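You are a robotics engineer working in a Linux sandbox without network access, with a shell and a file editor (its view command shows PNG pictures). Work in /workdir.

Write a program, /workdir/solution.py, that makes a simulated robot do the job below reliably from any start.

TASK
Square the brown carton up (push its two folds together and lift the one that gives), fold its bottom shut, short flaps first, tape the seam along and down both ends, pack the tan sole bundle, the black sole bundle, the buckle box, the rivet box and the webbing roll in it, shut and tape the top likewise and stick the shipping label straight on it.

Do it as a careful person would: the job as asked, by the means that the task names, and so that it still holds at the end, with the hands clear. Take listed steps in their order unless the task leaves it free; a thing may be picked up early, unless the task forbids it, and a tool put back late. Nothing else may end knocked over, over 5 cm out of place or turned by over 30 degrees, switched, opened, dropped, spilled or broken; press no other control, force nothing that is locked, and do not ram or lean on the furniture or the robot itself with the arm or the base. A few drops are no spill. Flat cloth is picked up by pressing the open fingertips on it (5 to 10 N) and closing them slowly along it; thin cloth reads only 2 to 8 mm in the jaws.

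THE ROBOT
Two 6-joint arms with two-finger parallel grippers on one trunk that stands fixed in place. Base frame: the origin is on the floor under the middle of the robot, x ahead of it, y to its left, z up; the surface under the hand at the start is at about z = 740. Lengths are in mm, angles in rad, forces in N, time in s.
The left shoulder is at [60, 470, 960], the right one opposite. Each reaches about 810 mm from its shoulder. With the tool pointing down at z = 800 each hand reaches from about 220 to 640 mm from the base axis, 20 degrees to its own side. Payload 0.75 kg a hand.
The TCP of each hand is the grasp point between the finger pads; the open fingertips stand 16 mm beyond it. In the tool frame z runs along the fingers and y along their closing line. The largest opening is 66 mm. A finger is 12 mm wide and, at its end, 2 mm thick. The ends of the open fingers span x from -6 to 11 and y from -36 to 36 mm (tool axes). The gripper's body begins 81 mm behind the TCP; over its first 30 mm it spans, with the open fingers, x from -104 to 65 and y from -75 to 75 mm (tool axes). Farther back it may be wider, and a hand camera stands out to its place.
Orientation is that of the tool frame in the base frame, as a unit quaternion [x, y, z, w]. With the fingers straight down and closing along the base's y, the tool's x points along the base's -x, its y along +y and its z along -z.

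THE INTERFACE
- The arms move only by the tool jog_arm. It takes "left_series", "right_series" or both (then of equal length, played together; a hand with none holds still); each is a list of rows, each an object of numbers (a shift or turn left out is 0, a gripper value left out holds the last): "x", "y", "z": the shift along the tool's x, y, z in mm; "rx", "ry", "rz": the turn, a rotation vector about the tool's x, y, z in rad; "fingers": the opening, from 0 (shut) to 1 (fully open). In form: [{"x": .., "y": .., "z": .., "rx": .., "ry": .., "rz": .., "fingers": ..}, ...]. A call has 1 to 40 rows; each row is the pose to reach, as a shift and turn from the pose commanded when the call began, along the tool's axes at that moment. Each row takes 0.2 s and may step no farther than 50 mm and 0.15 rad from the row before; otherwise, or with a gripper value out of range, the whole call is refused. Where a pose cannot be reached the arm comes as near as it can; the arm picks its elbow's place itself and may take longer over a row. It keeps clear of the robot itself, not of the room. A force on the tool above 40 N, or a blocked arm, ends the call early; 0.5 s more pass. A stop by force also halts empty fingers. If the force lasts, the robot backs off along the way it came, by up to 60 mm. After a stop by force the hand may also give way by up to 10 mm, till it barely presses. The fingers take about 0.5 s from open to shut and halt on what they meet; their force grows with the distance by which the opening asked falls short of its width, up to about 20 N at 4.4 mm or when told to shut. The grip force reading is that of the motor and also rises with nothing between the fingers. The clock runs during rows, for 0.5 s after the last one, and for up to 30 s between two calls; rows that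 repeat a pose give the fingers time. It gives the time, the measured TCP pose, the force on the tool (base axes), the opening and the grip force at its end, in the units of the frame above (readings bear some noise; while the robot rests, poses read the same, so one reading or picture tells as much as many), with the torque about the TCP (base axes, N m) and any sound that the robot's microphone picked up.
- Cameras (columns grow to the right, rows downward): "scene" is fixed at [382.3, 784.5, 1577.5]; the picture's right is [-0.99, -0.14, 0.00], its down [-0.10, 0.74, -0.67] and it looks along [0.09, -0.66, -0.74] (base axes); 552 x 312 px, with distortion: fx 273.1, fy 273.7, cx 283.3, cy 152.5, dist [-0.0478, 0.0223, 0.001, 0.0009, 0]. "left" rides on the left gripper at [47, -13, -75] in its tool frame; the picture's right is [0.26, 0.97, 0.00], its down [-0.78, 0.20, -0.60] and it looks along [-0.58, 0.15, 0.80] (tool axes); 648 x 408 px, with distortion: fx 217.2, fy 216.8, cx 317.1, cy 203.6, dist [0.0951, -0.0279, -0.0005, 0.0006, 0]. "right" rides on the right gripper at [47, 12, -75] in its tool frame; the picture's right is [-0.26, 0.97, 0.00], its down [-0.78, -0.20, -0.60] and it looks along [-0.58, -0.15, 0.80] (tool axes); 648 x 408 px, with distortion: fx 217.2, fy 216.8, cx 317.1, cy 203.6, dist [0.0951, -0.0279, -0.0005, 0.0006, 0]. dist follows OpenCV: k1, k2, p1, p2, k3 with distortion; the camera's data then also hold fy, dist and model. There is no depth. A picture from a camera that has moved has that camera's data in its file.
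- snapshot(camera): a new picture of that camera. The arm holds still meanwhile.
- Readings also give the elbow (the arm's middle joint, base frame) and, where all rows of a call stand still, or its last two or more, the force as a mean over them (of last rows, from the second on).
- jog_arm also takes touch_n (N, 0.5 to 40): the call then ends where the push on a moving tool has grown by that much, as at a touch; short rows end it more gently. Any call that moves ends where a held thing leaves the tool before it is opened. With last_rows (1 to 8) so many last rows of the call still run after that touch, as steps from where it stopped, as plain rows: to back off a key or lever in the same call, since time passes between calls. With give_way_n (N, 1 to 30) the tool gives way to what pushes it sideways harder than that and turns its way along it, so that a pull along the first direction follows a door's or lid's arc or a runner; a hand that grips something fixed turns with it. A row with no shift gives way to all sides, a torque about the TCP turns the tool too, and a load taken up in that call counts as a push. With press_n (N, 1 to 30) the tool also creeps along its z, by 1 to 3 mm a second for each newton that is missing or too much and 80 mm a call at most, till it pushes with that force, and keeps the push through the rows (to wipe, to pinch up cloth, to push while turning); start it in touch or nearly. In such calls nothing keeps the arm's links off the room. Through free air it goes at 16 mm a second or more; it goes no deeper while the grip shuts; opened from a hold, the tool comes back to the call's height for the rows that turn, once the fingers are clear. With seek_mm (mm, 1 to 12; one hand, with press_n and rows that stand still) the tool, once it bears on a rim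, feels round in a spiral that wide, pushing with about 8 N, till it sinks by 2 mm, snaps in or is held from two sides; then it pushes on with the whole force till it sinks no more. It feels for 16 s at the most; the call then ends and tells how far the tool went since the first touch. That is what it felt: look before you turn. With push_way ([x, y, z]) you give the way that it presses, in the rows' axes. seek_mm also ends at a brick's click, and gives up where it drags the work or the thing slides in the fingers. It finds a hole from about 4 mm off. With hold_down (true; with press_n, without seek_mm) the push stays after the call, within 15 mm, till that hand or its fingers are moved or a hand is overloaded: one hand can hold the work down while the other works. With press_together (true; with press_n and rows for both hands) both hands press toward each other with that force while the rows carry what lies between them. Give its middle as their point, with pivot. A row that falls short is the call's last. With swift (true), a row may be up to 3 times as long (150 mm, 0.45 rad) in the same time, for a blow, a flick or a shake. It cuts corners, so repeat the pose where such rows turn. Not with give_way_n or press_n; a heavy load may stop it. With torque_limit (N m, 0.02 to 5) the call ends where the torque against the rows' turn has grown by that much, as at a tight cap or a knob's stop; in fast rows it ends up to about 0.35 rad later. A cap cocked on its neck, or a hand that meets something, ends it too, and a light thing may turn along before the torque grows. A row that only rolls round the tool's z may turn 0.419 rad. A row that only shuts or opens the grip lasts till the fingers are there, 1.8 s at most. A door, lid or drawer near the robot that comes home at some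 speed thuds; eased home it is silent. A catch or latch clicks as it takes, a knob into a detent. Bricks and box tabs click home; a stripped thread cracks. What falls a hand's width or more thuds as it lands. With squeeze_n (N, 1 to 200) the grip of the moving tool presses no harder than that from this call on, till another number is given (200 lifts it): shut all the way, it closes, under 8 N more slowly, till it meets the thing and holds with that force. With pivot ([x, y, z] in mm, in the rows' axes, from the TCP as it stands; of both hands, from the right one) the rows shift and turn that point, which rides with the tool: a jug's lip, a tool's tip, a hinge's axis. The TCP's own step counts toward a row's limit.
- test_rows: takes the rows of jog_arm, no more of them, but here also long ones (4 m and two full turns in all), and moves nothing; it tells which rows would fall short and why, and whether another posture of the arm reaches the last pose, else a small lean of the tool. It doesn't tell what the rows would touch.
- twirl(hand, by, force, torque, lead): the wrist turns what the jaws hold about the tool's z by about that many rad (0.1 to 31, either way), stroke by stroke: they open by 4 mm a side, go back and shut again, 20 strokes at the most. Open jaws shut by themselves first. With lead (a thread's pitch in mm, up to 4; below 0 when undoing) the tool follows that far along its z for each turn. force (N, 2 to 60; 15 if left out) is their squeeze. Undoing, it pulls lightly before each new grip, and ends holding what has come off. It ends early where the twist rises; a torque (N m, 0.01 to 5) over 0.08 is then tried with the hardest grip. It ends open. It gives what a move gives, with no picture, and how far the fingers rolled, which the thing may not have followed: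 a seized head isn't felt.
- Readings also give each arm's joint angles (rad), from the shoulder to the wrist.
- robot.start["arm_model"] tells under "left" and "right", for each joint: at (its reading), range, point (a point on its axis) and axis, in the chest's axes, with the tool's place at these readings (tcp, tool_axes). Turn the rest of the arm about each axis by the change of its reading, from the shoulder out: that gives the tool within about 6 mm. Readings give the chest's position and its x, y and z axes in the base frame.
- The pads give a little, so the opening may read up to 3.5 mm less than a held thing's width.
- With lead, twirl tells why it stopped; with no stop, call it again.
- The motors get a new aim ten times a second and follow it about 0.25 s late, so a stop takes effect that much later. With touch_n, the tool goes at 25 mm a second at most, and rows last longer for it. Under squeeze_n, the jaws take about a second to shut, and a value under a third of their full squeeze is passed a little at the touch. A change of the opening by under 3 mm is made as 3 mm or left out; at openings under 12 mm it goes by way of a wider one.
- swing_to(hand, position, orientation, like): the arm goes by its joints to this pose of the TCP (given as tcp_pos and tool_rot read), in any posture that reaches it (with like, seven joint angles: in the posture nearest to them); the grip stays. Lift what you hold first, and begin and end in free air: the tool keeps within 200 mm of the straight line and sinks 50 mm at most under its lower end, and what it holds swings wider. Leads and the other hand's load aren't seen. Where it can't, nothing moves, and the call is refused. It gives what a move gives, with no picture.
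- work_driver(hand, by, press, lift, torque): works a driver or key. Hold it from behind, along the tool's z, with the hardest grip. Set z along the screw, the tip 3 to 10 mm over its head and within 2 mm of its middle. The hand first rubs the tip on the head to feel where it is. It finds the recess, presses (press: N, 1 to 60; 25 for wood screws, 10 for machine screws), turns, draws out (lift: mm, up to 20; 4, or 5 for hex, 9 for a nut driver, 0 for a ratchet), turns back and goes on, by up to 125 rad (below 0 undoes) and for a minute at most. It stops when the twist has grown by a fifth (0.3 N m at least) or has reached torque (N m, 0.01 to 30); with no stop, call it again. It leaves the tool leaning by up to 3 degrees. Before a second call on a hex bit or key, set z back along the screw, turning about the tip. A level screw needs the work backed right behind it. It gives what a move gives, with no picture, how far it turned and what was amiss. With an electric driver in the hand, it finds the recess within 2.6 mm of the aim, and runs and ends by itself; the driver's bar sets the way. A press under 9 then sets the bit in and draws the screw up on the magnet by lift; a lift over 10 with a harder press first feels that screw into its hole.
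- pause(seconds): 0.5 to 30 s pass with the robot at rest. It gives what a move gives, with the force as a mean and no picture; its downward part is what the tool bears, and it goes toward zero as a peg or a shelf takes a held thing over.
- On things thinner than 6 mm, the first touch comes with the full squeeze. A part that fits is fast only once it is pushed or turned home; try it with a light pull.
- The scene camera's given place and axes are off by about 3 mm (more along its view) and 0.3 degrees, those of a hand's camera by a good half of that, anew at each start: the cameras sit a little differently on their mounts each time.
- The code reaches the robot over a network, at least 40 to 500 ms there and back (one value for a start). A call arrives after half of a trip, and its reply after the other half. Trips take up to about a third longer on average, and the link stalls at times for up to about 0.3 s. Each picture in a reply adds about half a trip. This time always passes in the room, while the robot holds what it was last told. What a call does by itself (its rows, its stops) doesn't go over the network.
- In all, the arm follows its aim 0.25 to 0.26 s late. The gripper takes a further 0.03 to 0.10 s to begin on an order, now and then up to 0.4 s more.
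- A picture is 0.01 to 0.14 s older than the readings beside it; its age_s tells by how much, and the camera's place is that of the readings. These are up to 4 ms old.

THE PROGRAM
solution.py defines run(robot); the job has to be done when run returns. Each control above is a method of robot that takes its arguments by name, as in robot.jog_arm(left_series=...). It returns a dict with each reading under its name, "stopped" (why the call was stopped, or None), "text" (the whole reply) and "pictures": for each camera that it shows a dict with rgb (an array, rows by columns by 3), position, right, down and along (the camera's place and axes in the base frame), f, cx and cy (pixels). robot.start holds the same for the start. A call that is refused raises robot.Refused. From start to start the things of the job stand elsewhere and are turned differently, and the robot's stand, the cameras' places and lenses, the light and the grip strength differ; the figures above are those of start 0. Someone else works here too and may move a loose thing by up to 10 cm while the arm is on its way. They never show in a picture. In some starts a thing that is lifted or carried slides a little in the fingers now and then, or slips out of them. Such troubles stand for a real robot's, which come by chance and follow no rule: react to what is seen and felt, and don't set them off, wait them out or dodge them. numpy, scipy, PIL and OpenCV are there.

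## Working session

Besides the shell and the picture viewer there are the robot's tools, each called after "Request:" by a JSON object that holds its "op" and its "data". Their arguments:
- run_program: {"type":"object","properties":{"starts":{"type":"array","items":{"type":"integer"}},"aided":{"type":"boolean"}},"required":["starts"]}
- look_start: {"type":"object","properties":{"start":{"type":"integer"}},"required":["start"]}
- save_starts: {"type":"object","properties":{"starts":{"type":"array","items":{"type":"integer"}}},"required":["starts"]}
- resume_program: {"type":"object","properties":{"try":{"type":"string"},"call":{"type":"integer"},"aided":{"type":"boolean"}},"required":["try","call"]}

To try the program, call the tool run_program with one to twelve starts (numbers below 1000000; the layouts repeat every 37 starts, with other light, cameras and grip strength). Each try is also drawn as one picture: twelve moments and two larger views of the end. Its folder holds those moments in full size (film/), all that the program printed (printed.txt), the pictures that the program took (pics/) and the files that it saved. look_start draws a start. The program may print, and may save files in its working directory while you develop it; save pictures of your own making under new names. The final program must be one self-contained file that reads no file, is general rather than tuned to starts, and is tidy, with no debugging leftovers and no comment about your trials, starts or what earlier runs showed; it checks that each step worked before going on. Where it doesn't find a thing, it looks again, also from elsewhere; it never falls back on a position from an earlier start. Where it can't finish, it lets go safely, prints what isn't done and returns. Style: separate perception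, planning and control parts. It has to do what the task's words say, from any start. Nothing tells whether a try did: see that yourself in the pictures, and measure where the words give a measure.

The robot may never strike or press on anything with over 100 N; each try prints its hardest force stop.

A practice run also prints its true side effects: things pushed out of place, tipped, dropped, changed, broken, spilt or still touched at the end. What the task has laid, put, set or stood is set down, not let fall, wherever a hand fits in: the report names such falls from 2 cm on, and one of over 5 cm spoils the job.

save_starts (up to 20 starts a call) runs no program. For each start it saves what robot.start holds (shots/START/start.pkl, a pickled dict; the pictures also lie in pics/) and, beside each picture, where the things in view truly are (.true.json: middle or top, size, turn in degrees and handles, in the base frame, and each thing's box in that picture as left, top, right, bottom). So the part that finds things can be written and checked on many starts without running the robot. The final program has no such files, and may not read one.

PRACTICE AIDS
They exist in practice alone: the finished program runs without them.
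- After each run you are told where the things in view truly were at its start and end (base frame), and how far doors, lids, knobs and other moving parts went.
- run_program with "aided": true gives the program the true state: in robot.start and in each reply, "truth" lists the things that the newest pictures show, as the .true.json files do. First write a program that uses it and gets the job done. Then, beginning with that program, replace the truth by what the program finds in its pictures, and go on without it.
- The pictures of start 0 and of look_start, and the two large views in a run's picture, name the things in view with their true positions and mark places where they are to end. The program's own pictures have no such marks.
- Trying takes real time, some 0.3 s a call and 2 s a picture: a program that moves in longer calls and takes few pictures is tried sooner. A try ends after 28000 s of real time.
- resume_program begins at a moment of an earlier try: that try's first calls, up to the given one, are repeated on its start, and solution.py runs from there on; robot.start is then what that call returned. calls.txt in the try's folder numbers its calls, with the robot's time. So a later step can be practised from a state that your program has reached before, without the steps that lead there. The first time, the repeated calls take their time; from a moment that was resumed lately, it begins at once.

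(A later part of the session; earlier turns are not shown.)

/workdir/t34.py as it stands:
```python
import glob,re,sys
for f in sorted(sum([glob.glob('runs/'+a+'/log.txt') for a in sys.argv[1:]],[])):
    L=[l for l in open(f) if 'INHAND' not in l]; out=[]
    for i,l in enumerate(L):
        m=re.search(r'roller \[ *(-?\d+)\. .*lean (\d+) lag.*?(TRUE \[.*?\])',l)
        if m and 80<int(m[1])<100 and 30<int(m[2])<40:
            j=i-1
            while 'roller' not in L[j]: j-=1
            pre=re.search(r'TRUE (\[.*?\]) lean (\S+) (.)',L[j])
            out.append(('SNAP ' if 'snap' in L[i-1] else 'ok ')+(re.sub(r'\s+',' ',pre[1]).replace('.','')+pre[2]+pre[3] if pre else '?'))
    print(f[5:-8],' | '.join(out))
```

Request:
{"op": "run_program", "data": {"starts": [240,265,268,244,241,242,245,246,247,248,249,250], "aided": true}}

```text
start 240: the program ran to its end; ended at 1307 s after 738 calls; force stops 0; side effects: none; picture: runs/090_start240/film.png
truly, at the start (base frame, mm): tan sole bundle middle [514.0, -185.0, 768.0], turned -93.0 degrees; brown carton inside top [461.0, 152.0, 823.0], turned -100.0 degrees; black sole bundle middle [504.0, -274.0, 768.0], turned -93.0 degrees; buckle box middle [669.0, -194.0, 767.0], turned -100.0 degrees; rivet box middle [661.0, -272.0, 765.0], turned -100.0 degrees; webbing roll middle [637.0, -353.0, 761.0], turned -96.0 degrees; shipping label middle [625.0, 510.0, 824.0], turned -90.0 degrees; brown carton left bottom flap middle [423.0, 189.0, 748.0], turned to 0.0 degrees (shut 90.0, open 0.0); brown carton front bottom flap middle [415.0, 160.0, 742.0], turned to 0.0 degrees (shut 90.0, open 0.0); brown carton left wall middle [510.0, 175.0, 748.0], turned to 2.0 degrees (shut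 90.0, open 0.0); brown carton back bottom flap middle [387.0, 3.0, 751.0], turned to 0.0 degrees (shut 90.0, open 0.0); brown carton back wall middle [477.0, -13.0, 751.0], turned to 178.0 degrees (shut 90.0, open 0.0); brown carton left top flap middle [596.0, 160.0, 748.0], turned to 0.0 degrees (shut 90.0, open 0.0); brown carton front top flap middle [595.0, 129.0, 742.0], turned to 0.0 degrees (shut 90.0, open 0.0); red tape gun middle [553.0, 361.0, 778.0], turned 0.0 degrees; brown carton back top flap middle [567.0, -28.0, 751.0], turned to 0.0 degrees (shut 90.0, open 0.0)
truly, at the end (base frame, mm): brown carton middle [479.0, -71.0, 792.0], turned -130.0 degrees; shipping label middle [381.0, 4.0, 845.0], turned -43.0 degrees; brown carton right top flap middle [370.0, -73.0, 839.0], turned to 90.0 degrees (shut 90.0, open 0.0); red tape gun middle [555.0, 361.0, 778.0], turned 0.0 degrees; brown carton right wall middle [344.0, -104.0, 792.0], turned to 89.3 degrees (shut 90.0, open 0.0); tape and label board middle [560.0, 435.0, 744.0], turned -90.0 degrees; sample board middle [564.0, -277.0, 744.0], turned -93.0 degrees; brown carton front top flap middle [448.0, -45.0, 843.0], turned to 90.3 degrees (shut 90.0, open 0.0); brown carton left top flap middle [463.0, 35.0, 839.0], turned to 90.0 degrees (shut 90.0, open 0.0); brown carton back top flap middle [384.0, 7.0, 843.0], turned to 90.2 degrees (shut 90.0, open 0.0); brown carton back wall middle [353.0, 34.0, 792.0], turned to 90.7 degrees (shut 90.0, open 0.0); brown carton left wall middle [489.0, 67.0, 792.0], turned to 89.3 degrees (shut 90.0, open 0.0)
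truly, parts that move: brown carton left bottom flap turns from 90 (shut) to 0 (open) degrees: 0 at the start, 0 to 130.2 on the way, 89.7 at the end; brown carton front bottom flap turns from 90 (shut) to 0 (open) degrees: 0 at the start, -4.3 to 90.3 on the way, 90.1 at the end; brown carton left wall turns from 90 (shut) to 0 (open) degrees: 2 at the start, 2 to 135 on the way, 89.3 at the end; brown carton back bottom flap turns from 90 (shut) to 0 (open) degrees: 0 at the start, -6 to 90.3 on the way, 90 at the end; brown carton back wall turns from 90 (shut) to 0 (open) degrees: 178 at the start, 45 to 178 on the way, 90.7 at the end; brown carton left top flap turns from 90 (shut) to 0 (open) degrees: 0 at the start, -0.2 to 134.7 on the way, 90 at the end; brown carton front top flap turns from 90 (shut) to 0 (open) degrees: 0 at the start, -70.2 to 90.3 on the way, 90.3 at the end; brown carton back top flap turns from 90 (shut) to 0 (open) degrees: 0 at the start, -77.9 to 90.3 on the way, 90.2 at the end
736 finished

start 265: the program ran to its end; ended at 1543 s after 824 calls; force stops 0; side effects: none; picture: runs/090_start265/film.png
truly, at the start (base frame, mm): tan sole bundle middle [393.0, -234.0, 768.0], turned -91.0 degrees; brown carton inside top [337.0, 33.0, 823.0], turned -21.0 degrees; black sole bundle middle [387.0, -324.0, 768.0], turned -91.0 degrees; buckle box middle [548.0, -236.0, 767.0], turned -98.0 degrees; rivet box middle [543.0, -314.0, 765.0], turned -98.0 degrees; webbing roll middle [523.0, -396.0, 761.0], turned -94.0 degrees; shipping label middle [494.0, 457.0, 824.0], turned -92.0 degrees; brown carton left wall middle [325.0, 86.0, 748.0], turned to 2.0 degrees (shut 90.0, open 0.0); brown carton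 left top flap middle [356.0, 167.0, 748.0], turned to 0.0 degrees (shut 90.0, open 0.0); brown carton front top flap middle [386.0, 160.0, 742.0], turned to 0.0 degrees (shut 90.0, open 0.0); brown carton left bottom flap middle [294.0, 4.0, 748.0], turned to 0.0 degrees (shut 90.0, open 0.0); brown carton front bottom flap middle [320.0, -10.0, 742.0], turned to 0.0 degrees (shut 90.0, open 0.0); red tape gun middle [417.0, 310.0, 778.0], turned -2.0 degrees; sample board middle [453.0, -313.0, 744.0], turned -94.0 degrees; brown carton back wall middle [502.0, 18.0, 751.0], turned to 178.0 degrees (shut 90.0, open 0.0); brown carton back top flap middle [535.0, 103.0, 751.0], turned to 0.0 degrees (shut 90.0, open 0.0)
truly, at the end (base frame, mm): brown carton middle [450.0, -63.0, 792.0], turned -121.0 degrees; shipping label middle [343.0, -6.0, 845.0], turned -33.0 degrees; red tape gun middle [428.0, 311.0, 778.0], turned 1.0 degrees; tape and label board middle [427.0, 384.0, 744.0], turned -92.0 degrees; label feeder middle [521.0, 455.0, 786.0], turned -92.0 degrees; sample board middle [453.0, -313.0, 744.0], turned -93.0 degrees; brown carton right top flap middle [343.0, -82.0, 839.0], turned to 90.0 degrees (shut 90.0, open 0.0); brown carton right wall middle [323.0, -117.0, 792.0], turned to 90.0 degrees (shut 90.0, open 0.0); brown carton front top flap middle [415.0, -42.0, 843.0], turned to 90.3 degrees (shut 90.0, open 0.0); brown carton left top flap middle [416.0, 40.0, 839.0], turned to 90.0 degrees (shut 90.0, open 0.0); brown carton left wall middle [436.0, 75.0, 792.0], turned to 90.0 degrees (shut 90.0, open 0.0); brown carton back top flap middle [344.0, 0.0, 843.0], turned to 90.2 degrees (shut 90.0, open 0.0)
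truly, parts that move: brown carton left wall turns from 90 (shut) to 0 (open) degrees: 2 at the start, 2 to 135 on the way, 90 at the end; brown carton left top flap turns from 90 (shut) to 0 (open) degrees: 0 at the start, 0 to 135.3 on the way, 90 at the end; brown carton front top flap turns from 90 (shut) to 0 (open) degrees: 0 at the start, -72.6 to 90.3 on the way, 90.3 at the end; brown carton left bottom flap turns from 90 (shut) to 0 (open) degrees: 0 at the start, 0 to 136.7 on the way, 89.8 at the end; brown carton front bottom flap turns from 90 (shut) to 0 (open) degrees: 0 at the start, -1 to 90.3 on the way, 90.1 at the end; brown carton back wall turns from 90 (shut) to 0 (open) degrees: 178 at the start, 45 to 178 on the way, 90 at the end; brown carton back top flap turns from 90 (shut) to 0 (open) degrees: 0 at the start, -80.2 to 90.3 on the way, 90.2 at the end; brown carton back bottom flap turns from 90 (shut) to 0 (open) degrees: 0 at the start, -6 to 90.3 on the way, 90 at the end
822 finished

start 268: the program ran to its end; ended at 1550 s after 733 calls; force stops 0; side effects: none; picture: runs/090_start268/film.png
truly, at the start (base frame, mm): tan sole bundle middle [438.0, -178.0, 768.0], turned -95.0 degrees; brown carton inside top [455.0, 167.0, 823.0], turned -100.0 degrees; black sole bundle middle [426.0, -267.0, 768.0], turned -95.0 degrees; buckle box middle [592.0, -191.0, 767.0], turned -102.0 degrees; rivet box middle [582.0, -268.0, 765.0], turned -102.0 degrees; webbing roll middle [556.0, -348.0, 761.0], turned -98.0 degrees; shipping label middle [525.0, 510.0, 824.0], turned -90.0 degrees; brown carton left bottom flap middle [418.0, 204.0, 748.0], turned to 0.0 degrees (shut 90.0, open 0.0); brown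 carton front bottom flap middle [409.0, 174.0, 742.0], turned to 0.0 degrees (shut 90.0, open 0.0); brown carton back bottom flap middle [383.0, 17.0, 751.0], turned to 0.0 degrees (shut 90.0, open 0.0); brown carton right bottom flap middle [381.0, -13.0, 745.0], turned to -0.0 degrees (shut 90.0, open 0.0); brown carton left wall middle [504.0, 189.0, 748.0], turned to 2.0 degrees (shut 90.0, open 0.0); brown carton back wall middle [473.0, 2.0, 751.0], turned to 178.0 degrees (shut 90.0, open 0.0); red tape gun middle [454.0, 360.0, 778.0], turned 0.0 degrees; sample board middle [492.0, -261.0, 744.0], turned -98.0 degrees; brown carton left top flap middle [591.0, 174.0, 748.0], turned to 0.0 degrees (shut 90.0, open 0.0)
truly, at the end (base frame, mm): brown carton middle [447.0, -33.0, 792.0], turned -127.0 degrees; shipping label middle [346.0, 35.0, 845.0], turned -40.0 degrees; red tape gun middle [461.0, 361.0, 778.0], turned 0.0 degrees; tape and label board middle [460.0, 435.0, 744.0], turned -90.0 degrees; sample board middle [492.0, -261.0, 744.0], turned -98.0 degrees; label feeder middle [551.0, 510.0, 786.0], turned -90.0 degrees; brown carton left top flap middle [424.0, 72.0, 839.0], turned to 90.0 degrees (shut 90.0, open 0.0); brown carton back top flap middle [347.0, 40.0, 843.0], turned to 90.2 degrees (shut 90.0, open 0.0); brown carton left wall middle [448.0, 105.0, 792.0], turned to 89.1 degrees (shut 90.0, open 0.0); brown carton right top flap middle [337.0, -41.0, 839.0], turned to 90.0 degrees (shut 90.0, open 0.0); brown carton right wall middle [313.0, -73.0, 792.0], turned to 89.1 degrees (shut 90.0, open 0.0); brown carton back wall middle [315.0, 64.0, 792.0], turned to 90.9 degrees (shut 90.0, open 0.0); brown carton front top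 flap middle [414.0, -8.0, 843.0], turned to 90.3 degrees (shut 90.0, open 0.0)
truly, parts that move: brown carton left bottom flap turns from 90 (shut) to 0 (open) degrees: 0 at the start, 0 to 135.4 on the way, 89.7 at the end; brown carton front bottom flap turns from 90 (shut) to 0 (open) degrees: 0 at the start, -1 to 90.3 on the way, 90.1 at the end; brown carton back bottom flap turns from 90 (shut) to 0 (open) degrees: 0 at the start, -5.7 to 90.3 on the way, 90 at the end; brown carton right bottom flap turns from 90 (shut) to 0 (open) degrees: -0 at the start, -0 to 130.2 on the way, 89.7 at the end; brown carton left wall turns from 90 (shut) to 0 (open) degrees: 2 at the start, 2 to 135 on the way, 89.1 at the end; brown carton back wall turns from 90 (shut) to 0 (open) degrees: 178 at the start, 45 to 178 on the way, 90.9 at the end; brown carton left top flap turns from 90 (shut) to 0 (open) degrees: 0 at the start, 0 to 133.9 on the way, 90 at the end; brown carton right wall turns from 90 (shut) to 0 (open) degrees: 2 at the start, 2 to 92.5 on the way, 89.1 at the end
731 finished

start 244: the program ran to its end; ended at 1376 s after 733 calls; force stops 0; side effects: none; picture: runs/090_start244/film.png
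truly, at the start (base frame, mm): tan sole bundle middle [381.0, -438.0, 768.0], turned -4.0 degrees; brown carton inside top [439.0, 65.0, 823.0], turned -96.0 degrees; black sole bundle middle [470.0, -449.0, 768.0], turned -4.0 degrees; buckle box middle [391.0, -284.0, 767.0], turned -11.0 degrees; rivet box middle [469.0, -293.0, 765.0], turned -11.0 degrees; webbing roll middle [549.0, -317.0, 761.0], turned -7.0 degrees; shipping label middle [575.0, 410.0, 824.0], turned -90.0 degrees; brown carton left bottom flap middle [400.0, 100.0, 748.0], turned to 0.0 degrees (shut 90.0, open 0.0); brown carton front bottom flap middle [393.0, 70.0, 742.0], turned to 0.0 degrees (shut 90.0, open 0.0); brown carton back bottom flap middle [375.0, -88.0, 751.0], turned to 0.0 degrees (shut 90.0, open 0.0); brown carton left wall middle [487.0, 90.0, 748.0], turned to 2.0 degrees (shut 90.0, open 0.0); brown carton back wall middle [466.0, -98.0, 751.0], turned to 178.0 degrees (shut 90.0, open 0.0); brown carton left top flap middle [574.0, 81.0, 748.0], turned to 0.0 degrees (shut 90.0, open 0.0); brown carton front top flap middle [574.0, 51.0, 742.0], turned to 0.0 degrees (shut 90.0, open 0.0); red tape gun middle [503.0, 261.0, 778.0], turned 0.0 degrees; brown carton back top flap middle [557.0, -108.0, 751.0], turned to 0.0 degrees (shut 90.0, open 0.0)
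truly, at the end (base frame, mm): brown carton middle [444.0, -67.0, 792.0], turned -125.0 degrees; shipping label middle [345.0, 1.0, 845.0], turned -38.0 degrees; sample board middle [463.0, -383.0, 744.0], turned -7.0 degrees; tape and label board middle [510.0, 335.0, 744.0], turned -90.0 degrees; brown carton right top flap middle [337.0, -78.0, 839.0], turned to 90.0 degrees (shut 90.0, open 0.0); red tape gun middle [510.0, 263.0, 778.0], turned 1.0 degrees; brown carton right wall middle [313.0, -111.0, 792.0], turned to 90.1 degrees (shut 90.0, open 0.0); label feeder middle [601.0, 410.0, 786.0], turned -90.0 degrees; brown carton front top flap middle [411.0, -44.0, 843.0], turned to 90.3 degrees (shut 90.0, open 0.0); brown carton left top flap middle [419.0, 38.0, 839.0], turned to 90.0 degrees (shut 90.0, open 0.0); brown carton left wall middle [443.0, 71.0, 792.0], turned to 90.1 degrees (shut 90.0, open 0.0); brown carton back top flap middle [344.0, 4.0, 843.0], turned to 90.2 degrees (shut 90.0, open 0.0); brown carton back wall middle [311.0, 28.0, 792.0], turned to 89.9 degrees (shut 90.0, open 0.0)
truly, parts that move: brown carton left bottom flap turns from 90 (shut) to 0 (open) degrees: 0 at the start, 0 to 134.7 on the way, 89.7 at the end; brown carton front bottom flap turns from 90 (shut) to 0 (open) degrees: 0 at the start, 0 to 90.3 on the way, 90.1 at the end; brown carton back bottom flap turns from 90 (shut) to 0 (open) degrees: 0 at the start, -6.6 to 90.3 on the way, 90 at the end; brown carton left wall turns from 90 (shut) to 0 (open) degrees: 2 at the start, 2 to 135 on the way, 90.1 at the end; brown carton back wall turns from 90 (shut) to 0 (open) degrees: 178 at the start, 45 to 178 on the way, 89.9 at the end; brown carton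 left top flap turns from 90 (shut) to 0 (open) degrees: 0 at the start, 0 to 134.8 on the way, 90 at the end; brown carton front top flap turns from 90 (shut) to 0 (open) degrees: 0 at the start, -75.9 to 90.3 on the way, 90.3 at the end; brown carton back top flap turns from 90 (shut) to 0 (open) degrees: 0 at the start, -77.9 to 90.3 on the way, 90.2 at the end
731 finished

start 241: the program ran to its end; ended at 1346 s after 742 calls; force stops 0; side effects: none; picture: runs/090_start241/film.png
truly, at the start (base frame, mm): tan sole bundle middle [345.0, -328.0, 768.0], turned -83.0 degrees; brown carton inside top [325.0, 5.0, 823.0], turned -91.0 degrees; black sole bundle middle [351.0, -418.0, 768.0], turned -83.0 degrees; buckle box middle [499.0, -310.0, 767.0], turned -90.0 degrees; rivet box middle [504.0, -388.0, 765.0], turned -90.0 degrees; webbing roll middle [495.0, -472.0, 761.0], turned -86.0 degrees; shipping label middle [485.0, 354.0, 824.0], turned -91.0 degrees; brown carton left wall middle [370.0, 34.0, 748.0], turned to 2.0 degrees (shut 90.0, open 0.0); brown carton left bottom flap middle [283.0, 35.0, 748.0], turned to 0.0 degrees (shut 90.0, open 0.0); brown carton front bottom flap middle [279.0, 5.0, 742.0], turned to 0.0 degrees (shut 90.0, open 0.0); brown carton left top flap middle [458.0, 33.0, 748.0], turned to 0.0 degrees (shut 90.0, open 0.0); brown carton front top flap middle [461.0, 3.0, 742.0], turned to 0.0 degrees (shut 90.0, open 0.0); red tape gun middle [411.0, 206.0, 778.0], turned -1.0 degrees; brown carton back wall middle [368.0, -156.0, 751.0], turned to 178.0 degrees (shut 90.0, open 0.0); brown carton back bottom flap middle [277.0, -155.0, 751.0], turned to 0.0 degrees (shut 90.0, open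 0.0); brown carton back top flap middle [460.0, -157.0, 751.0], turned to 0.0 degrees (shut 90.0, open 0.0)
truly, at the end (base frame, mm): brown carton middle [442.0, -98.0, 792.0], turned -127.0 degrees; shipping label middle [342.0, -28.0, 845.0], turned -40.0 degrees; sample board middle [415.0, -399.0, 744.0], turned -86.0 degrees; label feeder middle [512.0, 354.0, 786.0], turned -91.0 degrees; tape and label board middle [419.0, 281.0, 744.0], turned -91.0 degrees; red tape gun middle [414.0, 213.0, 778.0], turned 1.0 degrees; brown carton right top flap middle [334.0, -106.0, 839.0], turned to 90.0 degrees (shut 90.0, open 0.0); brown carton right wall middle [309.0, -138.0, 792.0], turned to 89.5 degrees (shut 90.0, open 0.0); brown carton front top flap middle [410.0, -74.0, 843.0], turned to 90.3 degrees (shut 90.0, open 0.0); brown carton back top flap middle [344.0, -25.0, 843.0], turned to 90.2 degrees (shut 90.0, open 0.0); brown carton left top flap middle [420.0, 7.0, 839.0], turned to 90.0 degrees (shut 90.0, open 0.0); brown carton left wall middle [444.0, 40.0, 792.0], turned to 89.5 degrees (shut 90.0, open 0.0)
truly, parts that move: brown carton left wall turns from 90 (shut) to 0 (open) degrees: 2 at the start, 2 to 135 on the way, 89.5 at the end; brown carton left bottom flap turns from 90 (shut) to 0 (open) degrees: 0 at the start, -0.2 to 134.5 on the way, 89.8 at the end; brown carton front bottom flap turns from 90 (shut) to 0 (open) degrees: 0 at the start, -0.1 to 90.3 on the way, 90.1 at the end; brown carton left top flap turns from 90 (shut) to 0 (open) degrees: 0 at the start, 0 to 135.3 on the way, 90 at the end; brown carton front top flap turns from 90 (shut) to 0 (open) degrees: 0 at the start, -77.3 to 90.3 on the way, 90.3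 at the end; brown carton back wall turns from 90 (shut) to 0 (open) degrees: 178 at the start, 45 to 178 on the way, 90.5 at the end; brown carton back bottom flap turns from 90 (shut) to 0 (open) degrees: 0 at the start, -6.1 to 90.3 on the way, 90 at the end; brown carton back top flap turns from 90 (shut) to 0 (open) degrees: 0 at the start, -80.2 to 90.3 on the way, 90.2 at the end
740 finished

start 242: the program ran to its end; ended at 1568 s after 744 calls; force stops 0; side effects: none; picture: runs/090_start242/film.png
truly, at the start (base frame, mm): brown carton middle [378.0, 48.0, 742.0], turned -87.0 degrees; tan sole bundle middle [359.0, -280.0, 768.0], turned -82.0 degrees; brown carton inside top [333.0, 46.0, 823.0], turned -87.0 degrees; black sole bundle middle [367.0, -370.0, 768.0], turned -82.0 degrees; buckle box middle [513.0, -259.0, 767.0], turned -89.0 degrees; rivet box middle [519.0, -337.0, 765.0], turned -89.0 degrees; webbing roll middle [511.0, -421.0, 761.0], turned -85.0 degrees; shipping label middle [503.0, 409.0, 824.0], turned -92.0 degrees; brown carton left wall middle [376.0, 79.0, 748.0], turned to 2.0 degrees (shut 90.0, open 0.0); brown carton left bottom flap middle [288.0, 73.0, 748.0], turned to 0.0 degrees (shut 90.0, open 0.0); brown carton front bottom flap middle [286.0, 43.0, 742.0], turned to 0.0 degrees (shut 90.0, open 0.0); brown carton left top flap middle [463.0, 84.0, 748.0], turned to 0.0 degrees (shut 90.0, open 0.0); brown carton front top flap middle [469.0, 54.0, 742.0], turned to 0.0 degrees (shut 90.0, open 0.0); red tape gun middle [427.0, 262.0, 778.0], turned -2.0 degrees; brown carton back bottom flap middle [296.0, -117.0, 751.0], turned to 0.0 degrees (shut 90.0, open 0.0); brown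 carton back wall middle [387.0, -111.0, 751.0], turned to 178.0 degrees (shut 90.0, open 0.0)
truly, at the end (base frame, mm): brown carton middle [445.0, -72.0, 792.0], turned -125.0 degrees; shipping label middle [346.0, -4.0, 845.0], turned -38.0 degrees; sample board middle [430.0, -349.0, 744.0], turned -85.0 degrees; red tape gun middle [440.0, 270.0, 778.0], turned 2.0 degrees; tape and label board middle [436.0, 336.0, 744.0], turned -92.0 degrees; label feeder middle [529.0, 409.0, 786.0], turned -92.0 degrees; brown carton right top flap middle [337.0, -83.0, 839.0], turned to 89.9 degrees (shut 90.0, open 0.0); brown carton right wall middle [313.0, -116.0, 792.0], turned to 90.1 degrees (shut 90.0, open 0.0); brown carton front top flap middle [412.0, -49.0, 843.0], turned to 90.2 degrees (shut 90.0, open 0.0); brown carton left top flap middle [419.0, 33.0, 839.0], turned to 89.9 degrees (shut 90.0, open 0.0); brown carton left wall middle [443.0, 66.0, 792.0], turned to 90.1 degrees (shut 90.0, open 0.0); brown carton back top flap middle [345.0, -1.0, 843.0], turned to 90.2 degrees (shut 90.0, open 0.0); brown carton back wall middle [312.0, 23.0, 792.0], turned to 89.9 degrees (shut 90.0, open 0.0)
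truly, parts that move: brown carton left wall turns from 90 (shut) to 0 (open) degrees: 2 at the start, 2 to 135 on the way, 90.1 at the end; brown carton left bottom flap turns from 90 (shut) to 0 (open) degrees: 0 at the start, 0 to 132.3 on the way, 89.8 at the end; brown carton front bottom flap turns from 90 (shut) to 0 (open) degrees: 0 at the start, -1.1 to 90.3 on the way, 90 at the end; brown carton left top flap turns from 90 (shut) to 0 (open) degrees: 0 at the start, 0 to 135.4 on the way, 89.9 at the end; brown carton front top flap turns from 90 (shut) to 0 (open) degrees: 0 at the start, -75.6 to 90.3 on the way, 90.2 at the end; brown carton back bottom flap turns from 90 (shut) to 0 (open) degrees: 0 at the start, -5.5 to 90.3 on the way, 90 at the end; brown carton back wall turns from 90 (shut) to 0 (open) degrees: 178 at the start, 45 to 178 on the way, 89.9 at the end; brown carton back top flap turns from 90 (shut) to 0 (open) degrees: 0 at the start, -78.9 to 90.3 on the way, 90.2 at the end
742 finished

start 245: the program ran to its end; ended at 1344 s after 734 calls; force stops 0; side effects: none; picture: runs/090_start245/film.png
truly, at the start (base frame, mm): brown carton middle [467.0, 161.0, 742.0], turned -85.0 degrees; tan sole bundle middle [405.0, -199.0, 768.0], turned -87.0 degrees; brown carton inside top [422.0, 157.0, 823.0], turned -85.0 degrees; black sole bundle middle [405.0, -289.0, 768.0], turned -87.0 degrees; buckle box middle [560.0, -190.0, 767.0], turned -94.0 degrees; rivet box middle [560.0, -268.0, 765.0], turned -94.0 degrees; webbing roll middle [545.0, -352.0, 761.0], turned -90.0 degrees; shipping label middle [525.0, 510.0, 824.0], turned -90.0 degrees; brown carton back bottom flap middle [388.0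, -6.0, 751.0], turned to 0.0 degrees (shut 90.0, open 0.0); brown carton back wall middle [479.0, 2.0, 751.0], turned to 178.0 degrees (shut 90.0, open 0.0); brown carton left bottom flap middle [377.0, 184.0, 748.0], turned to 0.0 degrees (shut 90.0, open 0.0); brown carton front bottom flap middle [376.0, 154.0, 742.0], turned to 0.0 degrees (shut 90.0, open 0.0); sample board middle [470.0, -274.0, 744.0], turned -90.0 degrees; brown carton left wall middle [464.0, 191.0, 748.0], turned to 2.0 degrees (shut 90.0, open 0.0); brown carton back top flap middle [571.0, 9.0, 751.0], turned to 0.0 degrees (shut 90.0, open 0.0); brown carton left top flap middle [552.0, 198.0, 748.0], turned to 0.0 degrees (shut 90.0, open 0.0)
truly, at the end (base frame, mm): brown carton middle [447.0, -66.0, 792.0], turned -127.0 degrees; shipping label middle [344.0, 5.0, 845.0], turned -40.0 degrees; red tape gun middle [457.0, 358.0, 778.0], turned -1.0 degrees; tape and label board middle [460.0, 435.0, 744.0], turned -90.0 degrees; sample board middle [470.0, -275.0, 744.0], turned -90.0 degrees; brown carton right top flap middle [337.0, -75.0, 839.0], turned to 90.0 degrees (shut 90.0, open 0.0); label feeder middle [551.0, 510.0, 786.0], turned -90.0 degrees; brown carton right wall middle [313.0, -108.0, 792.0], turned to 88.9 degrees (shut 90.0, open 0.0); brown carton front top flap middle [414.0, -42.0, 843.0], turned to 90.3 degrees (shut 90.0, open 0.0); brown carton left top flap middle [424.0, 38.0, 839.0], turned to 90.0 degrees (shut 90.0, open 0.0); brown carton left wall middle [448.0, 71.0, 792.0], turned to 88.9 degrees (shut 90.0, open 0.0); brown carton back top flap middle [347.0, 5.0, 843.0], turned to 90.2 degrees (shut 90.0, open 0.0); brown carton back wall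 middle [314.0, 30.0, 792.0], turned to 91.1 degrees (shut 90.0, open 0.0)
truly, parts that move: brown carton back bottom flap turns from 90 (shut) to 0 (open) degrees: 0 at the start, -6 to 90.3 on the way, 90 at the end; brown carton back wall turns from 90 (shut) to 0 (open) degrees: 178 at the start, 45 to 178 on the way, 91.1 at the end; brown carton left bottom flap turns from 90 (shut) to 0 (open) degrees: 0 at the start, 0 to 137 on the way, 89.7 at the end; brown carton front bottom flap turns from 90 (shut) to 0 (open) degrees: 0 at the start, -0.2 to 90.3 on the way, 90.1 at the end; brown carton left wall turns from 90 (shut) to 0 (open) degrees: 2 at the start, 2 to 135 on the way, 88.9 at the end; brown carton back top flap turns from 90 (shut) to 0 (open) degrees: 0 at the start, -77.1 to 90.3 on the way, 90.2 at the end; brown carton left top flap turns from 90 (shut) to 0 (open) degrees: 0 at the start, 0 to 132.6 on the way, 90 at the end; brown carton front top flap turns from 90 (shut) to 0 (open) degrees: 0 at the start, -76.1 to 90.3 on the way, 90.3 at the end
732 finished

start 246: the program ran to its end; ended at 1318 s after 741 calls; force stops 0; side effects: none; picture: runs/090_start246/film.png
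truly, at the start (base frame, mm): tan sole bundle middle [475.0, -300.0, 768.0], turned -83.0 degrees; brown carton inside top [409.0, 24.0, 823.0], turned -87.0 degrees; black sole bundle middle [481.0, -390.0, 768.0], turned -83.0 degrees; buckle box middle [629.0, -282.0, 767.0], turned -90.0 degrees; rivet box middle [634.0, -360.0, 765.0], turned -90.0 degrees; webbing roll middle [625.0, -444.0, 761.0], turned -86.0 degrees; shipping label middle [575.0, 410.0, 824.0], turned -90.0 degrees; brown carton left bottom flap middle [365.0, 52.0, 748.0], turned to 0.0 degrees (shut 90.0, open 0.0); brown carton front bottom flap middle [363.0, 22.0, 742.0], turned to 0.0 degrees (shut 90.0, open 0.0); brown carton left wall middle [453.0, 56.0, 748.0], turned to 2.0 degrees (shut 90.0, open 0.0); brown carton left top flap middle [540.0, 60.0, 748.0], turned to 0.0 degrees (shut 90.0, open 0.0); brown carton front top flap middle [545.0, 30.0, 742.0], turned to 0.0 degrees (shut 90.0, open 0.0); brown carton back bottom flap middle [370.0, -138.0, 751.0], turned to 0.0 degrees (shut 90.0, open 0.0); red tape gun middle [504.0, 260.0, 778.0], turned 0.0 degrees; brown carton back wall middle [461.0, -134.0, 751.0], turned to 178.0 degrees (shut 90.0, open 0.0); tape and label board middle [510.0, 335.0, 744.0], turned -90.0 degrees
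truly, at the end (base frame, mm): brown carton middle [446.0, -67.0, 792.0], turned -124.0 degrees; shipping label middle [344.0, -2.0, 845.0], turned -38.0 degrees; brown carton right top flap middle [338.0, -80.0, 839.0], turned to 89.9 degrees (shut 90.0, open 0.0); tape and label board middle [510.0, 335.0, 744.0], turned -90.0 degrees; red tape gun middle [512.0, 270.0, 778.0], turned 0.0 degrees; brown carton right wall middle [315.0, -113.0, 792.0], turned to 90.1 degrees (shut 90.0, open 0.0); sample board middle [544.0, -371.0, 744.0], turned -86.0 degrees; label feeder middle [601.0, 410.0, 786.0], turned -90.0 degrees; brown carton front top flap middle [412.0, -44.0, 843.0], turned to 90.2 degrees (shut 90.0, open 0.0); brown carton left top flap middle [418.0, 38.0, 839.0], turned to 89.9 degrees (shut 90.0, open 0.0); brown carton left wall middle [441.0, 71.0, 792.0], turned to 90.1 degrees (shut 90.0, open 0.0); brown carton back top flap middle [344.0, 3.0, 843.0], turned to 90.2 degrees (shut 90.0, open 0.0); brown carton back wall middle [311.0, 26.0, 792.0], turned to 89.9 degrees (shut 90.0, open 0.0)
truly, parts that move: brown carton left bottom flap turns from 90 (shut) to 0 (open) degrees: 0 at the start, -0.8 to 130.5 on the way, 89.8 at the end; brown carton front bottom flap turns from 90 (shut) to 0 (open) degrees: 0 at the start, -0.4 to 90.3 on the way, 90.1 at the end; brown carton left wall turns from 90 (shut) to 0 (open) degrees: 2 at the start, 2 to 135 on the way, 90.1 at the end; brown carton left top flap turns from 90 (shut) to 0 (open) degrees: 0 at the start, 0 to 136.1 on the way, 89.9 at the end; brown carton front top flap turns from 90 (shut) to 0 (open) degrees: 0 at the start, -75.1 to 90.3 on the way, 90.2 at the end;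 brown carton back bottom flap turns from 90 (shut) to 0 (open) degrees: 0 at the start, -5.9 to 90.3 on the way, 90 at the end; brown carton back wall turns from 90 (shut) to 0 (open) degrees: 178 at the start, 45 to 178 on the way, 89.9 at the end; brown carton right bottom flap turns from 90 (shut) to 0 (open) degrees: -0 at the start, -0 to 140.4 on the way, 89.7 at the end
739 finished

start 247: the program ran to its end; ended at 1686 s after 841 calls; force stops 0; side effects: none; picture: runs/090_start247/film.png
truly, at the start (base frame, mm): brown carton middle [426.0, 95.0, 742.0], turned -74.0 degrees; tan sole bundle middle [393.0, -244.0, 768.0], turned -83.0 degrees; brown carton inside top [383.0, 83.0, 823.0], turned -74.0 degrees; black sole bundle middle [400.0, -334.0, 768.0], turned -83.0 degrees; buckle box middle [547.0, -224.0, 767.0], turned -90.0 degrees; rivet box middle [553.0, -302.0, 765.0], turned -90.0 degrees; webbing roll middle [544.0, -386.0, 761.0], turned -86.0 degrees; shipping label middle [521.0, 457.0, 824.0], turned -91.0 degrees; brown carton left bottom flap middle [334.0, 101.0, 748.0], turned to 0.0 degrees (shut 90.0, open 0.0); brown carton front bottom flap middle [338.0, 71.0, 742.0], turned to 0.0 degrees (shut 90.0, open 0.0); brown carton left wall middle [418.0, 124.0, 748.0], turned to 2.0 degrees (shut 90.0, open 0.0); brown carton back bottom flap middle [381.0, -83.0, 751.0], turned to 0.0 degrees (shut 90.0, open 0.0); brown carton left top flap middle [502.0, 148.0, 748.0], turned to 0.0 degrees (shut 90.0, open 0.0); sample board middle [463.0, -314.0, 744.0], turned -86.0 degrees; brown carton front top flap middle [514.0, 120.0, 742.0], turned to 0.0 degrees (shut 90.0, open 0.0); brown carton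 back wall middle [469.0, -59.0, 751.0], turned to 178.0 degrees (shut 90.0, open 0.0)
truly, at the end (base frame, mm): brown carton middle [450.0, -78.0, 792.0], turned -123.0 degrees; shipping label middle [343.0, -14.0, 845.0], turned -35.0 degrees; red tape gun middle [448.0, 317.0, 778.0], turned -1.0 degrees; tape and label board middle [454.0, 384.0, 744.0], turned -91.0 degrees; sample board middle [463.0, -314.0, 744.0], turned -86.0 degrees; label feeder middle [547.0, 457.0, 786.0], turned -91.0 degrees; brown carton right top flap middle [342.0, -92.0, 839.0], turned to 90.0 degrees (shut 90.0, open 0.0); brown carton right wall middle [320.0, -126.0, 792.0], turned to 90.1 degrees (shut 90.0, open 0.0); brown carton front top flap middle [416.0, -55.0, 843.0], turned to 90.3 degrees (shut 90.0, open 0.0); brown carton left top flap middle [420.0, 27.0, 839.0], turned to 90.0 degrees (shut 90.0, open 0.0); brown carton left wall middle [442.0, 61.0, 792.0], turned to 90.1 degrees (shut 90.0, open 0.0); brown carton back top flap middle [347.0, -10.0, 843.0], turned to 90.2 degrees (shut 90.0, open 0.0)
truly, parts that move: brown carton left bottom flap turns from 90 (shut) to 0 (open) degrees: 0 at the start, 0 to 136.1 on the way, 89.7 at the end; brown carton front bottom flap turns from 90 (shut) to 0 (open) degrees: 0 at the start, 0 to 90.3 on the way, 90.1 at the end; brown carton left wall turns from 90 (shut) to 0 (open) degrees: 2 at the start, 2 to 135 on the way, 90.1 at the end; brown carton back bottom flap turns from 90 (shut) to 0 (open) degrees: 0 at the start, -6.2 to 90.3 on the way, 90 at the end; brown carton left top flap turns from 90 (shut) to 0 (open) degrees: 0 at the start, 0 to 136.6 on the way, 90 at the end; brown carton front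 top flap turns from 90 (shut) to 0 (open) degrees: 0 at the start, -77.6 to 90.3 on the way, 90.3 at the end; brown carton back wall turns from 90 (shut) to 0 (open) degrees: 178 at the start, 45 to 178 on the way, 89.9 at the end; brown carton right bottom flap turns from 90 (shut) to 0 (open) degrees: -0 at the start, -0 to 136.4 on the way, 89.7 at the end
407 Trouble: the buckle box does not stay where it was seen
839 finished

start 248: the program ran to its end; ended at 1290 s after 697 calls; force stops 0; side effects: none; picture: runs/090_start248/film.png
truly, at the start (base frame, mm): tan sole bundle middle [446.0, -252.0, 768.0], turned -74.0 degrees; brown carton inside top [415.0, 86.0, 823.0], turned -79.0 degrees; black sole bundle middle [466.0, -340.0, 768.0], turned -74.0 degrees; buckle box middle [595.0, -211.0, 767.0], turned -81.0 degrees; rivet box middle [613.0, -287.0, 765.0], turned -81.0 degrees; webbing roll middle [616.0, -371.0, 761.0], turned -77.0 degrees; shipping label middle [575.0, 460.0, 824.0], turned -90.0 degrees; brown carton left bottom flap middle [367.0, 108.0, 748.0], turned to 0.0 degrees (shut 90.0, open 0.0); brown carton front bottom flap middle [369.0, 78.0, 742.0], turned to 0.0 degrees (shut 90.0, open 0.0); brown carton left wall middle [453.0, 124.0, 748.0], turned to 2.0 degrees (shut 90.0, open 0.0); brown carton back bottom flap middle [398.0, -80.0, 751.0], turned to 0.0 degrees (shut 90.0, open 0.0); brown carton left top flap middle [539.0, 140.0, 748.0], turned to 0.0 degrees (shut 90.0, open 0.0); brown carton front top flap middle [549.0, 111.0, 742.0], turned to 0.0 degrees (shut 90.0, open 0.0); brown carton back wall middle [488.0, -63.0, 751.0], turned to 178.0 degrees (shut 90.0, open 0.0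); red tape gun middle [503.0, 311.0, 778.0], turned 0.0 degrees; brown carton back top flap middle [578.0, -46.0, 751.0], turned to 0.0 degrees (shut 90.0, open 0.0)
truly, at the end (base frame, mm): brown carton middle [445.0, -74.0, 792.0], turned -128.0 degrees; shipping label middle [351.0, 1.0, 845.0], turned -41.0 degrees; red tape gun middle [515.0, 314.0, 778.0], turned 0.0 degrees; tape and label board middle [510.0, 385.0, 744.0], turned -90.0 degrees; brown carton right top flap middle [336.0, -80.0, 839.0], turned to 90.0 degrees (shut 90.0, open 0.0); brown carton right wall middle [311.0, -112.0, 792.0], turned to 89.8 degrees (shut 90.0, open 0.0); sample board middle [526.0, -311.0, 744.0], turned -77.0 degrees; label feeder middle [601.0, 460.0, 786.0], turned -90.0 degrees; brown carton front top flap middle [413.0, -49.0, 843.0], turned to 90.3 degrees (shut 90.0, open 0.0); brown carton left top flap middle [424.0, 32.0, 839.0], turned to 90.0 degrees (shut 90.0, open 0.0); brown carton left wall middle [449.0, 64.0, 792.0], turned to 89.8 degrees (shut 90.0, open 0.0); brown carton back top flap middle [347.0, 1.0, 843.0], turned to 90.2 degrees (shut 90.0, open 0.0); brown carton back wall middle [315.0, 26.0, 792.0], turned to 90.2 degrees (shut 90.0, open 0.0)
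truly, parts that move: brown carton left bottom flap turns from 90 (shut) to 0 (open) degrees: 0 at the start, -0.1 to 134.8 on the way, 89.8 at the end; brown carton front bottom flap turns from 90 (shut) to 0 (open) degrees: 0 at the start, -0.6 to 90.3 on the way, 90.1 at the end; brown carton left wall turns from 90 (shut) to 0 (open) degrees: 2 at the start, 2 to 135 on the way, 89.8 at the end; brown carton back bottom flap turns from 90 (shut) to 0 (open) degrees: 0 at the start, -6.1 to 90.3 on the way, 90 at the end; brown carton left top flap turns from 90 (shut) to 0 (open) degrees: 0 at the start, 0 to 134.6 on the way, 90 at the end; brown carton front top flap turns from 90 (shut) to 0 (open) degrees: 0 at the start, -76.3 to 90.3 on the way, 90.3 at the end; brown carton back wall turns from 90 (shut) to 0 (open) degrees: 178 at the start, 45 to 178 on the way, 90.2 at the end; brown carton back top flap turns from 90 (shut) to 0 (open) degrees: 0 at the start, -75.3 to 90.3 on the way, 90.2 at the end
695 finished

start 249: the program ran to its end; ended at 1268 s after 730 calls; force stops 0; side effects: none; picture: runs/090_start249/film.png
truly, at the start (base frame, mm): tan sole bundle middle [479.0, -243.0, 768.0], turned -95.0 degrees; brown carton inside top [427.0, 95.0, 823.0], turned -93.0 degrees; black sole bundle middle [466.0, -332.0, 768.0], turned -95.0 degrees; buckle box middle [633.0, -257.0, 767.0], turned -102.0 degrees; rivet box middle [622.0, -334.0, 765.0], turned -102.0 degrees; webbing roll middle [596.0, -414.0, 761.0], turned -98.0 degrees; shipping label middle [595.0, 449.0, 824.0], turned -96.0 degrees; brown carton left bottom flap middle [386.0, 128.0, 748.0], turned to 0.0 degrees (shut 90.0, open 0.0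); brown carton front bottom flap middle [380.0, 98.0, 742.0], turned to 0.0 degrees (shut 90.0, open 0.0); brown carton left wall middle [473.0, 123.0, 748.0], turned to 2.0 degrees (shut 90.0, open 0.0); brown carton back bottom flap middle [372.0, -62.0, 751.0], turned to 0.0 degrees (shut 90.0, open 0.0); brown carton left top flap middle [560.0, 119.0, 748.0], turned to 0.0 degrees (shut 90.0, open 0.0); brown carton front top flap middle [563.0, 89.0, 742.0], turned to 0.0 degrees (shut 90.0, open 0.0); brown carton back wall middle [463.0, -67.0, 751.0], turned to 178.0 degrees (shut 90.0, open 0.0); red tape gun middle [509.0, 307.0, 778.0], turned -6.0 degrees; brown carton back top flap middle [555.0, -71.0, 751.0], turned to 0.0 degrees (shut 90.0, open 0.0)
truly, at the end (base frame, mm): brown carton middle [446.0, -69.0, 792.0], turned -124.0 degrees; shipping label middle [345.0, 0.0, 845.0], turned -37.0 degrees; red tape gun middle [517.0, 316.0, 778.0], turned -5.0 degrees; brown carton right top flap middle [338.0, -82.0, 839.0], turned to 90.0 degrees (shut 90.0, open 0.0); tape and label board middle [523.0, 381.0, 744.0], turned -96.0 degrees; brown carton right wall middle [315.0, -115.0, 792.0], turned to 90.0 degrees (shut 90.0, open 0.0); sample board middle [533.0, -327.0, 744.0], turned -98.0 degrees; brown carton front top flap middle [412.0, -46.0, 843.0], turned to 90.3 degrees (shut 90.0, open 0.0); label feeder middle [621.0, 447.0, 786.0], turned -96.0 degrees; brown carton left top flap middle [418.0, 36.0, 839.0], turned to 90.0 degrees (shut 90.0, open 0.0); brown carton left wall middle [441.0, 70.0, 792.0], turned to 90.0 degrees (shut 90.0, open 0.0); brown carton back top flap middle [344.0, 1.0, 843.0], turned to 90.2 degrees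 (shut 90.0, open 0.0)
truly, parts that move: brown carton left bottom flap turns from 90 (shut) to 0 (open) degrees: 0 at the start, 0 to 130.8 on the way, 89.7 at the end; brown carton front bottom flap turns from 90 (shut) to 0 (open) degrees: 0 at the start, 0 to 90.3 on the way, 90.1 at the end; brown carton left wall turns from 90 (shut) to 0 (open) degrees: 2 at the start, 2 to 135 on the way, 90 at the end; brown carton back bottom flap turns from 90 (shut) to 0 (open) degrees: 0 at the start, -5.7 to 90.3 on the way, 90.1 at the end; brown carton left top flap turns from 90 (shut) to 0 (open) degrees: 0 at the start, 0 to 134.9 on the way, 90 at the end; brown carton front top flap turns from 90 (shut) to 0 (open) degrees: 0 at the start, -74.4 to 90.3 on the way, 90.3 at the end; brown carton back wall turns from 90 (shut) to 0 (open) degrees: 178 at the start, 45 to 178 on the way, 90 at the end; brown carton back top flap turns from 90 (shut) to 0 (open) degrees: 0 at the start, -75.9 to 90.3 on the way, 90.2 at the end
728 finished

start 250: the program ran to its end; ended at 1472 s after 752 calls; force stops 0; side effects: none; picture: runs/090_start250/film.png
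truly, at the start (base frame, mm): brown carton middle [440.0, 150.0, 742.0], turned -90.0 degrees; tan sole bundle middle [427.0, -172.0, 768.0], turned -84.0 degrees; brown carton inside top [395.0, 150.0, 823.0], turned -90.0 degrees; black sole bundle middle [431.0, -262.0, 768.0], turned -84.0 degrees; buckle box middle [581.0, -156.0, 767.0], turned -91.0 degrees; rivet box middle [585.0, -234.0, 765.0], turned -91.0 degrees; webbing roll middle [574.0, -318.0, 761.0], turned -87.0 degrees; shipping label middle [517.0, 510.0, 824.0], turned -86.0 degrees; brown carton left bottom flap middle [352.0, 180.0, 748.0], turned to 0.0 degrees (shut 90.0, open 0.0); brown carton front bottom flap middle [349.0, 150.0, 742.0], turned to 0.0 degrees (shut 90.0, open 0.0); brown carton back bottom flap middle [349.0, -10.0, 751.0], turned to 0.0 degrees (shut 90.0, open 0.0); brown carton left wall middle [440.0, 180.0, 748.0], turned to 2.0 degrees (shut 90.0, open 0.0); brown carton back wall middle [440.0, -10.0, 751.0], turned to 178.0 degrees (shut 90.0, open 0.0); brown carton left top flap middle [527.0, 180.0, 748.0], turned to 0.0 degrees (shut 90.0, open 0.0); brown carton front top flap middle [531.0, 150.0, 742.0], turned to 0.0 degrees (shut 90.0, open 0.0); red tape gun middle [455.0, 356.0, 778.0], turned 4.0 degrees
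truly, at the end (base frame, mm): brown carton middle [458.0, -33.0, 792.0], turned -130.0 degrees; shipping label middle [363.0, 40.0, 845.0], turned -43.0 degrees; red tape gun middle [468.0, 367.0, 778.0], turned 5.0 degrees; tape and label board middle [457.0, 431.0, 744.0], turned -86.0 degrees; label feeder middle [543.0, 512.0, 786.0], turned -86.0 degrees; sample board middle [496.0, -246.0, 744.0], turned -86.0 degrees; brown carton left top flap middle [440.0, 72.0, 839.0], turned to 90.0 degrees (shut 90.0, open 0.0); brown carton back top flap middle [362.0, 43.0, 843.0], turned to 90.2 degrees (shut 90.0, open 0.0); brown carton right top flap middle [349.0, -36.0, 839.0], turned to 90.0 degrees (shut 90.0, open 0.0); brown carton left wall middle [466.0, 104.0, 792.0], turned to 88.9 degrees (shut 90.0, open 0.0); brown carton right wall middle [323.0, -68.0, 792.0], turned to 88.9 degrees (shut 90.0, open 0.0); brown carton back wall middle [331.0, 69.0, 792.0], turned to 91.1 degrees (shut 90.0, open 0.0); brown carton front top flap middle [427.0, -7.0, 843.0], turned to 90.3 degrees (shut 90.0, open 0.0)
truly, parts that move: brown carton left bottom flap turns from 90 (shut) to 0 (open) degrees: 0 at the start, -1.3 to 136 on the way, 89.7 at the end; brown carton front bottom flap turns from 90 (shut) to 0 (open) degrees: 0 at the start, -0.5 to 90.3 on the way, 90 at the end; brown carton back bottom flap turns from 90 (shut) to 0 (open) degrees: 0 at the start, -5.7 to 90.3 on the way, 90 at the end; brown carton left wall turns from 90 (shut) to 0 (open) degrees: 2 at the start, 2 to 135 on the way, 88.9 at the end; brown carton back wall turns from 90 (shut) to 0 (open) degrees: 178 at the start, 45 to 178 on the way, 91.1 at the end; brown carton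 left top flap turns from 90 (shut) to 0 (open) degrees: 0 at the start, 0 to 133.3 on the way, 90 at the end; brown carton front top flap turns from 90 (shut) to 0 (open) degrees: 0 at the start, -76.3 to 90.3 on the way, 90.3 at the end; brown carton right bottom flap turns from 90 (shut) to 0 (open) degrees: -0 at the start, -0 to 131.9 on the way, 89.7 at the end
750 finished
```

```bash
cd /workdir && mkdir -p keep && cat src/kin.py src/percept.py src/plan.py src/control.py src/job.py > keep/final_090.py && cp -r src keep/src_090 && python t34.py '090_*' && grep -c "pick_up left" runs/090_*/log.txt | tr '\n' ' ' && grep -h "TROUBLE\|MOVED" runs/090_*/log.txt | cut -c1-150 | head -20; cat runs/090_start247/printed.txt | tail -8; ls runs/090_start247/film | head -20
```

```text
090_start240 ok [-86 10 16]6L | ok [-83 2 15]6U
090_start241 ok [-81 10 15]6L | ok [-76 1 14]5U
090_start242 ok [-77 4 16]6L | ok [-77 0 14]5U
090_start244 ok [-82 10 16]6L | ok [-80 3 15]6U
090_start245 ok [-86 17 16]6L | ok [-79 5 15]6U
090_start246 ok [-82 4 16]6L | ok [-83 2 15]6U
090_start247 ok [-86 9 15]7L | SNAP [-79 -2 15]6U | ok [-77 2 14]5U
090_start248 ok [-83 7 15]7L | ok [-77 3 15]6U
090_start249 ok [-81 10 15]6L | ok [-79 5 15]5U
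090_start250 ok [-76 5 16]5L | ok [-77 3 15]6U
090_start265 ok [-71 1 16]4L | ok [-79 -3 15]5U | ok [-73 -1 15]4U
090_start268 ok [-80 7 16]6L | ok [-76 2 14]5U
runs/090_start240/log.txt:2 runs/090_start241/log.txt:2 runs/090_start242/log.txt:2 runs/090_start244/log.txt:2 runs/090_start245/log.txt:2 runs/090_start246/log.txt:2 runs/090_start247/log.txt:3 runs/090_start248/log.txt:2 runs/090_start249/log.txt:2 runs/090_start250/log.txt:2 runs/090_start265/log.txt:3 runs/090_start268/log.txt:2  372  665s 12.3m    MOVED tan sole bundle [-1.  3. -5.] [408.0, 41.0, 770.0] 94.0 11
 373  667s 12.3m    MOVED tan sole bundle [-2. -5. -4.] [406.0, 36.0, 766.0] 100.0 0
 397  701s 12.9m    MOVED black sole bundle [ 1. -2. -4.] [418.0, -69.0, 766.0] -89.0 0
 423  732s 13.4m    MOVED buckle box [ -2.  -1. -10.] [451.0, -15.0, 762.0] -87.0 0
 449  766s 13.9m    MOVED rivet box [ -3.   1. -10.] [372.0, -18.0, 760.0] -86.0 0
 473  796s 14.3m    MOVED webbing roll [ 0. -1. -9.] [437.0, -14.0, 792.0] -93.0 0
 582  984s 18.4m    MOVED sample board [ -7. -10.   0.] [564.0, -277.0, 744.0] -93.0 0
 698 1206s 23.3m    MOVED shipping label [0. 0. 7.] [625.0, 510.0, 831.0] -90.0 1
 710 1235s 24.1m    MOVED shipping label [-3. -1. -6.] [386.0, 9.0, 851.0] -46.0 5
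 711 1236s 24.1m    MOVED shipping label [ 0. -1. -6.] [386.0, 8.0, 845.0] -46.0 0
 383  690s 12.7m    MOVED tan sole bundle [ 0.  3. -7.] [376.0, 12.0, 768.0] -92.0 5
 384  691s 12.8m    MOVED tan sole bundle [ 0. -6. -2.] [376.0, 6.0, 766.0] -93.0 0
 407  722s 13.2m    MOVED black sole bundle [ 0. -1. -6.] [379.0, -99.0, 767.0] -89.0 1
 415  732s 13.4m    MOVED buckle box [-6. -3.  0.] [493.0, -313.0, 767.0] -90.0 0
 416  732s 13.4m    MOVED buckle box [-21. -11.   0.] [472.0, -324.0, 767.0] -89.0 0
 437  760s 13.9m    MOVED buckle box [  0.   1. -18.] [414.0, -43.0, 762.0] -88.0 0
 460  791s 14.3m    MOVED rivet box [  0.   0. -16.] [336.0, -47.0, 760.0] -89.0 0
 485  823s 14.8m    MOVED webbing roll [  0.   0. -10.] [400.0, -47.0, 792.0] -84.0 0
 702 1242s 24.1m    MOVED shipping label [0. 0. 5.] [486.0, 354.0, 829.0] -91.0 1
 714 1271s 24.9m    MOVED shipping label [-2. -2. -6.] [350.0, -16.0, 851.0] -47.0 5
407 Trouble: the buckle box does not stay where it was seen
839 finished
00_0s.png
01_100s.png
02_196s.png
03_364s.png
04_597s.png
05_750s.png
06_998s.png
07_1130s.png
08_1227s.png
09_1406s.png
10_1560s.png
11_1686s.png
```

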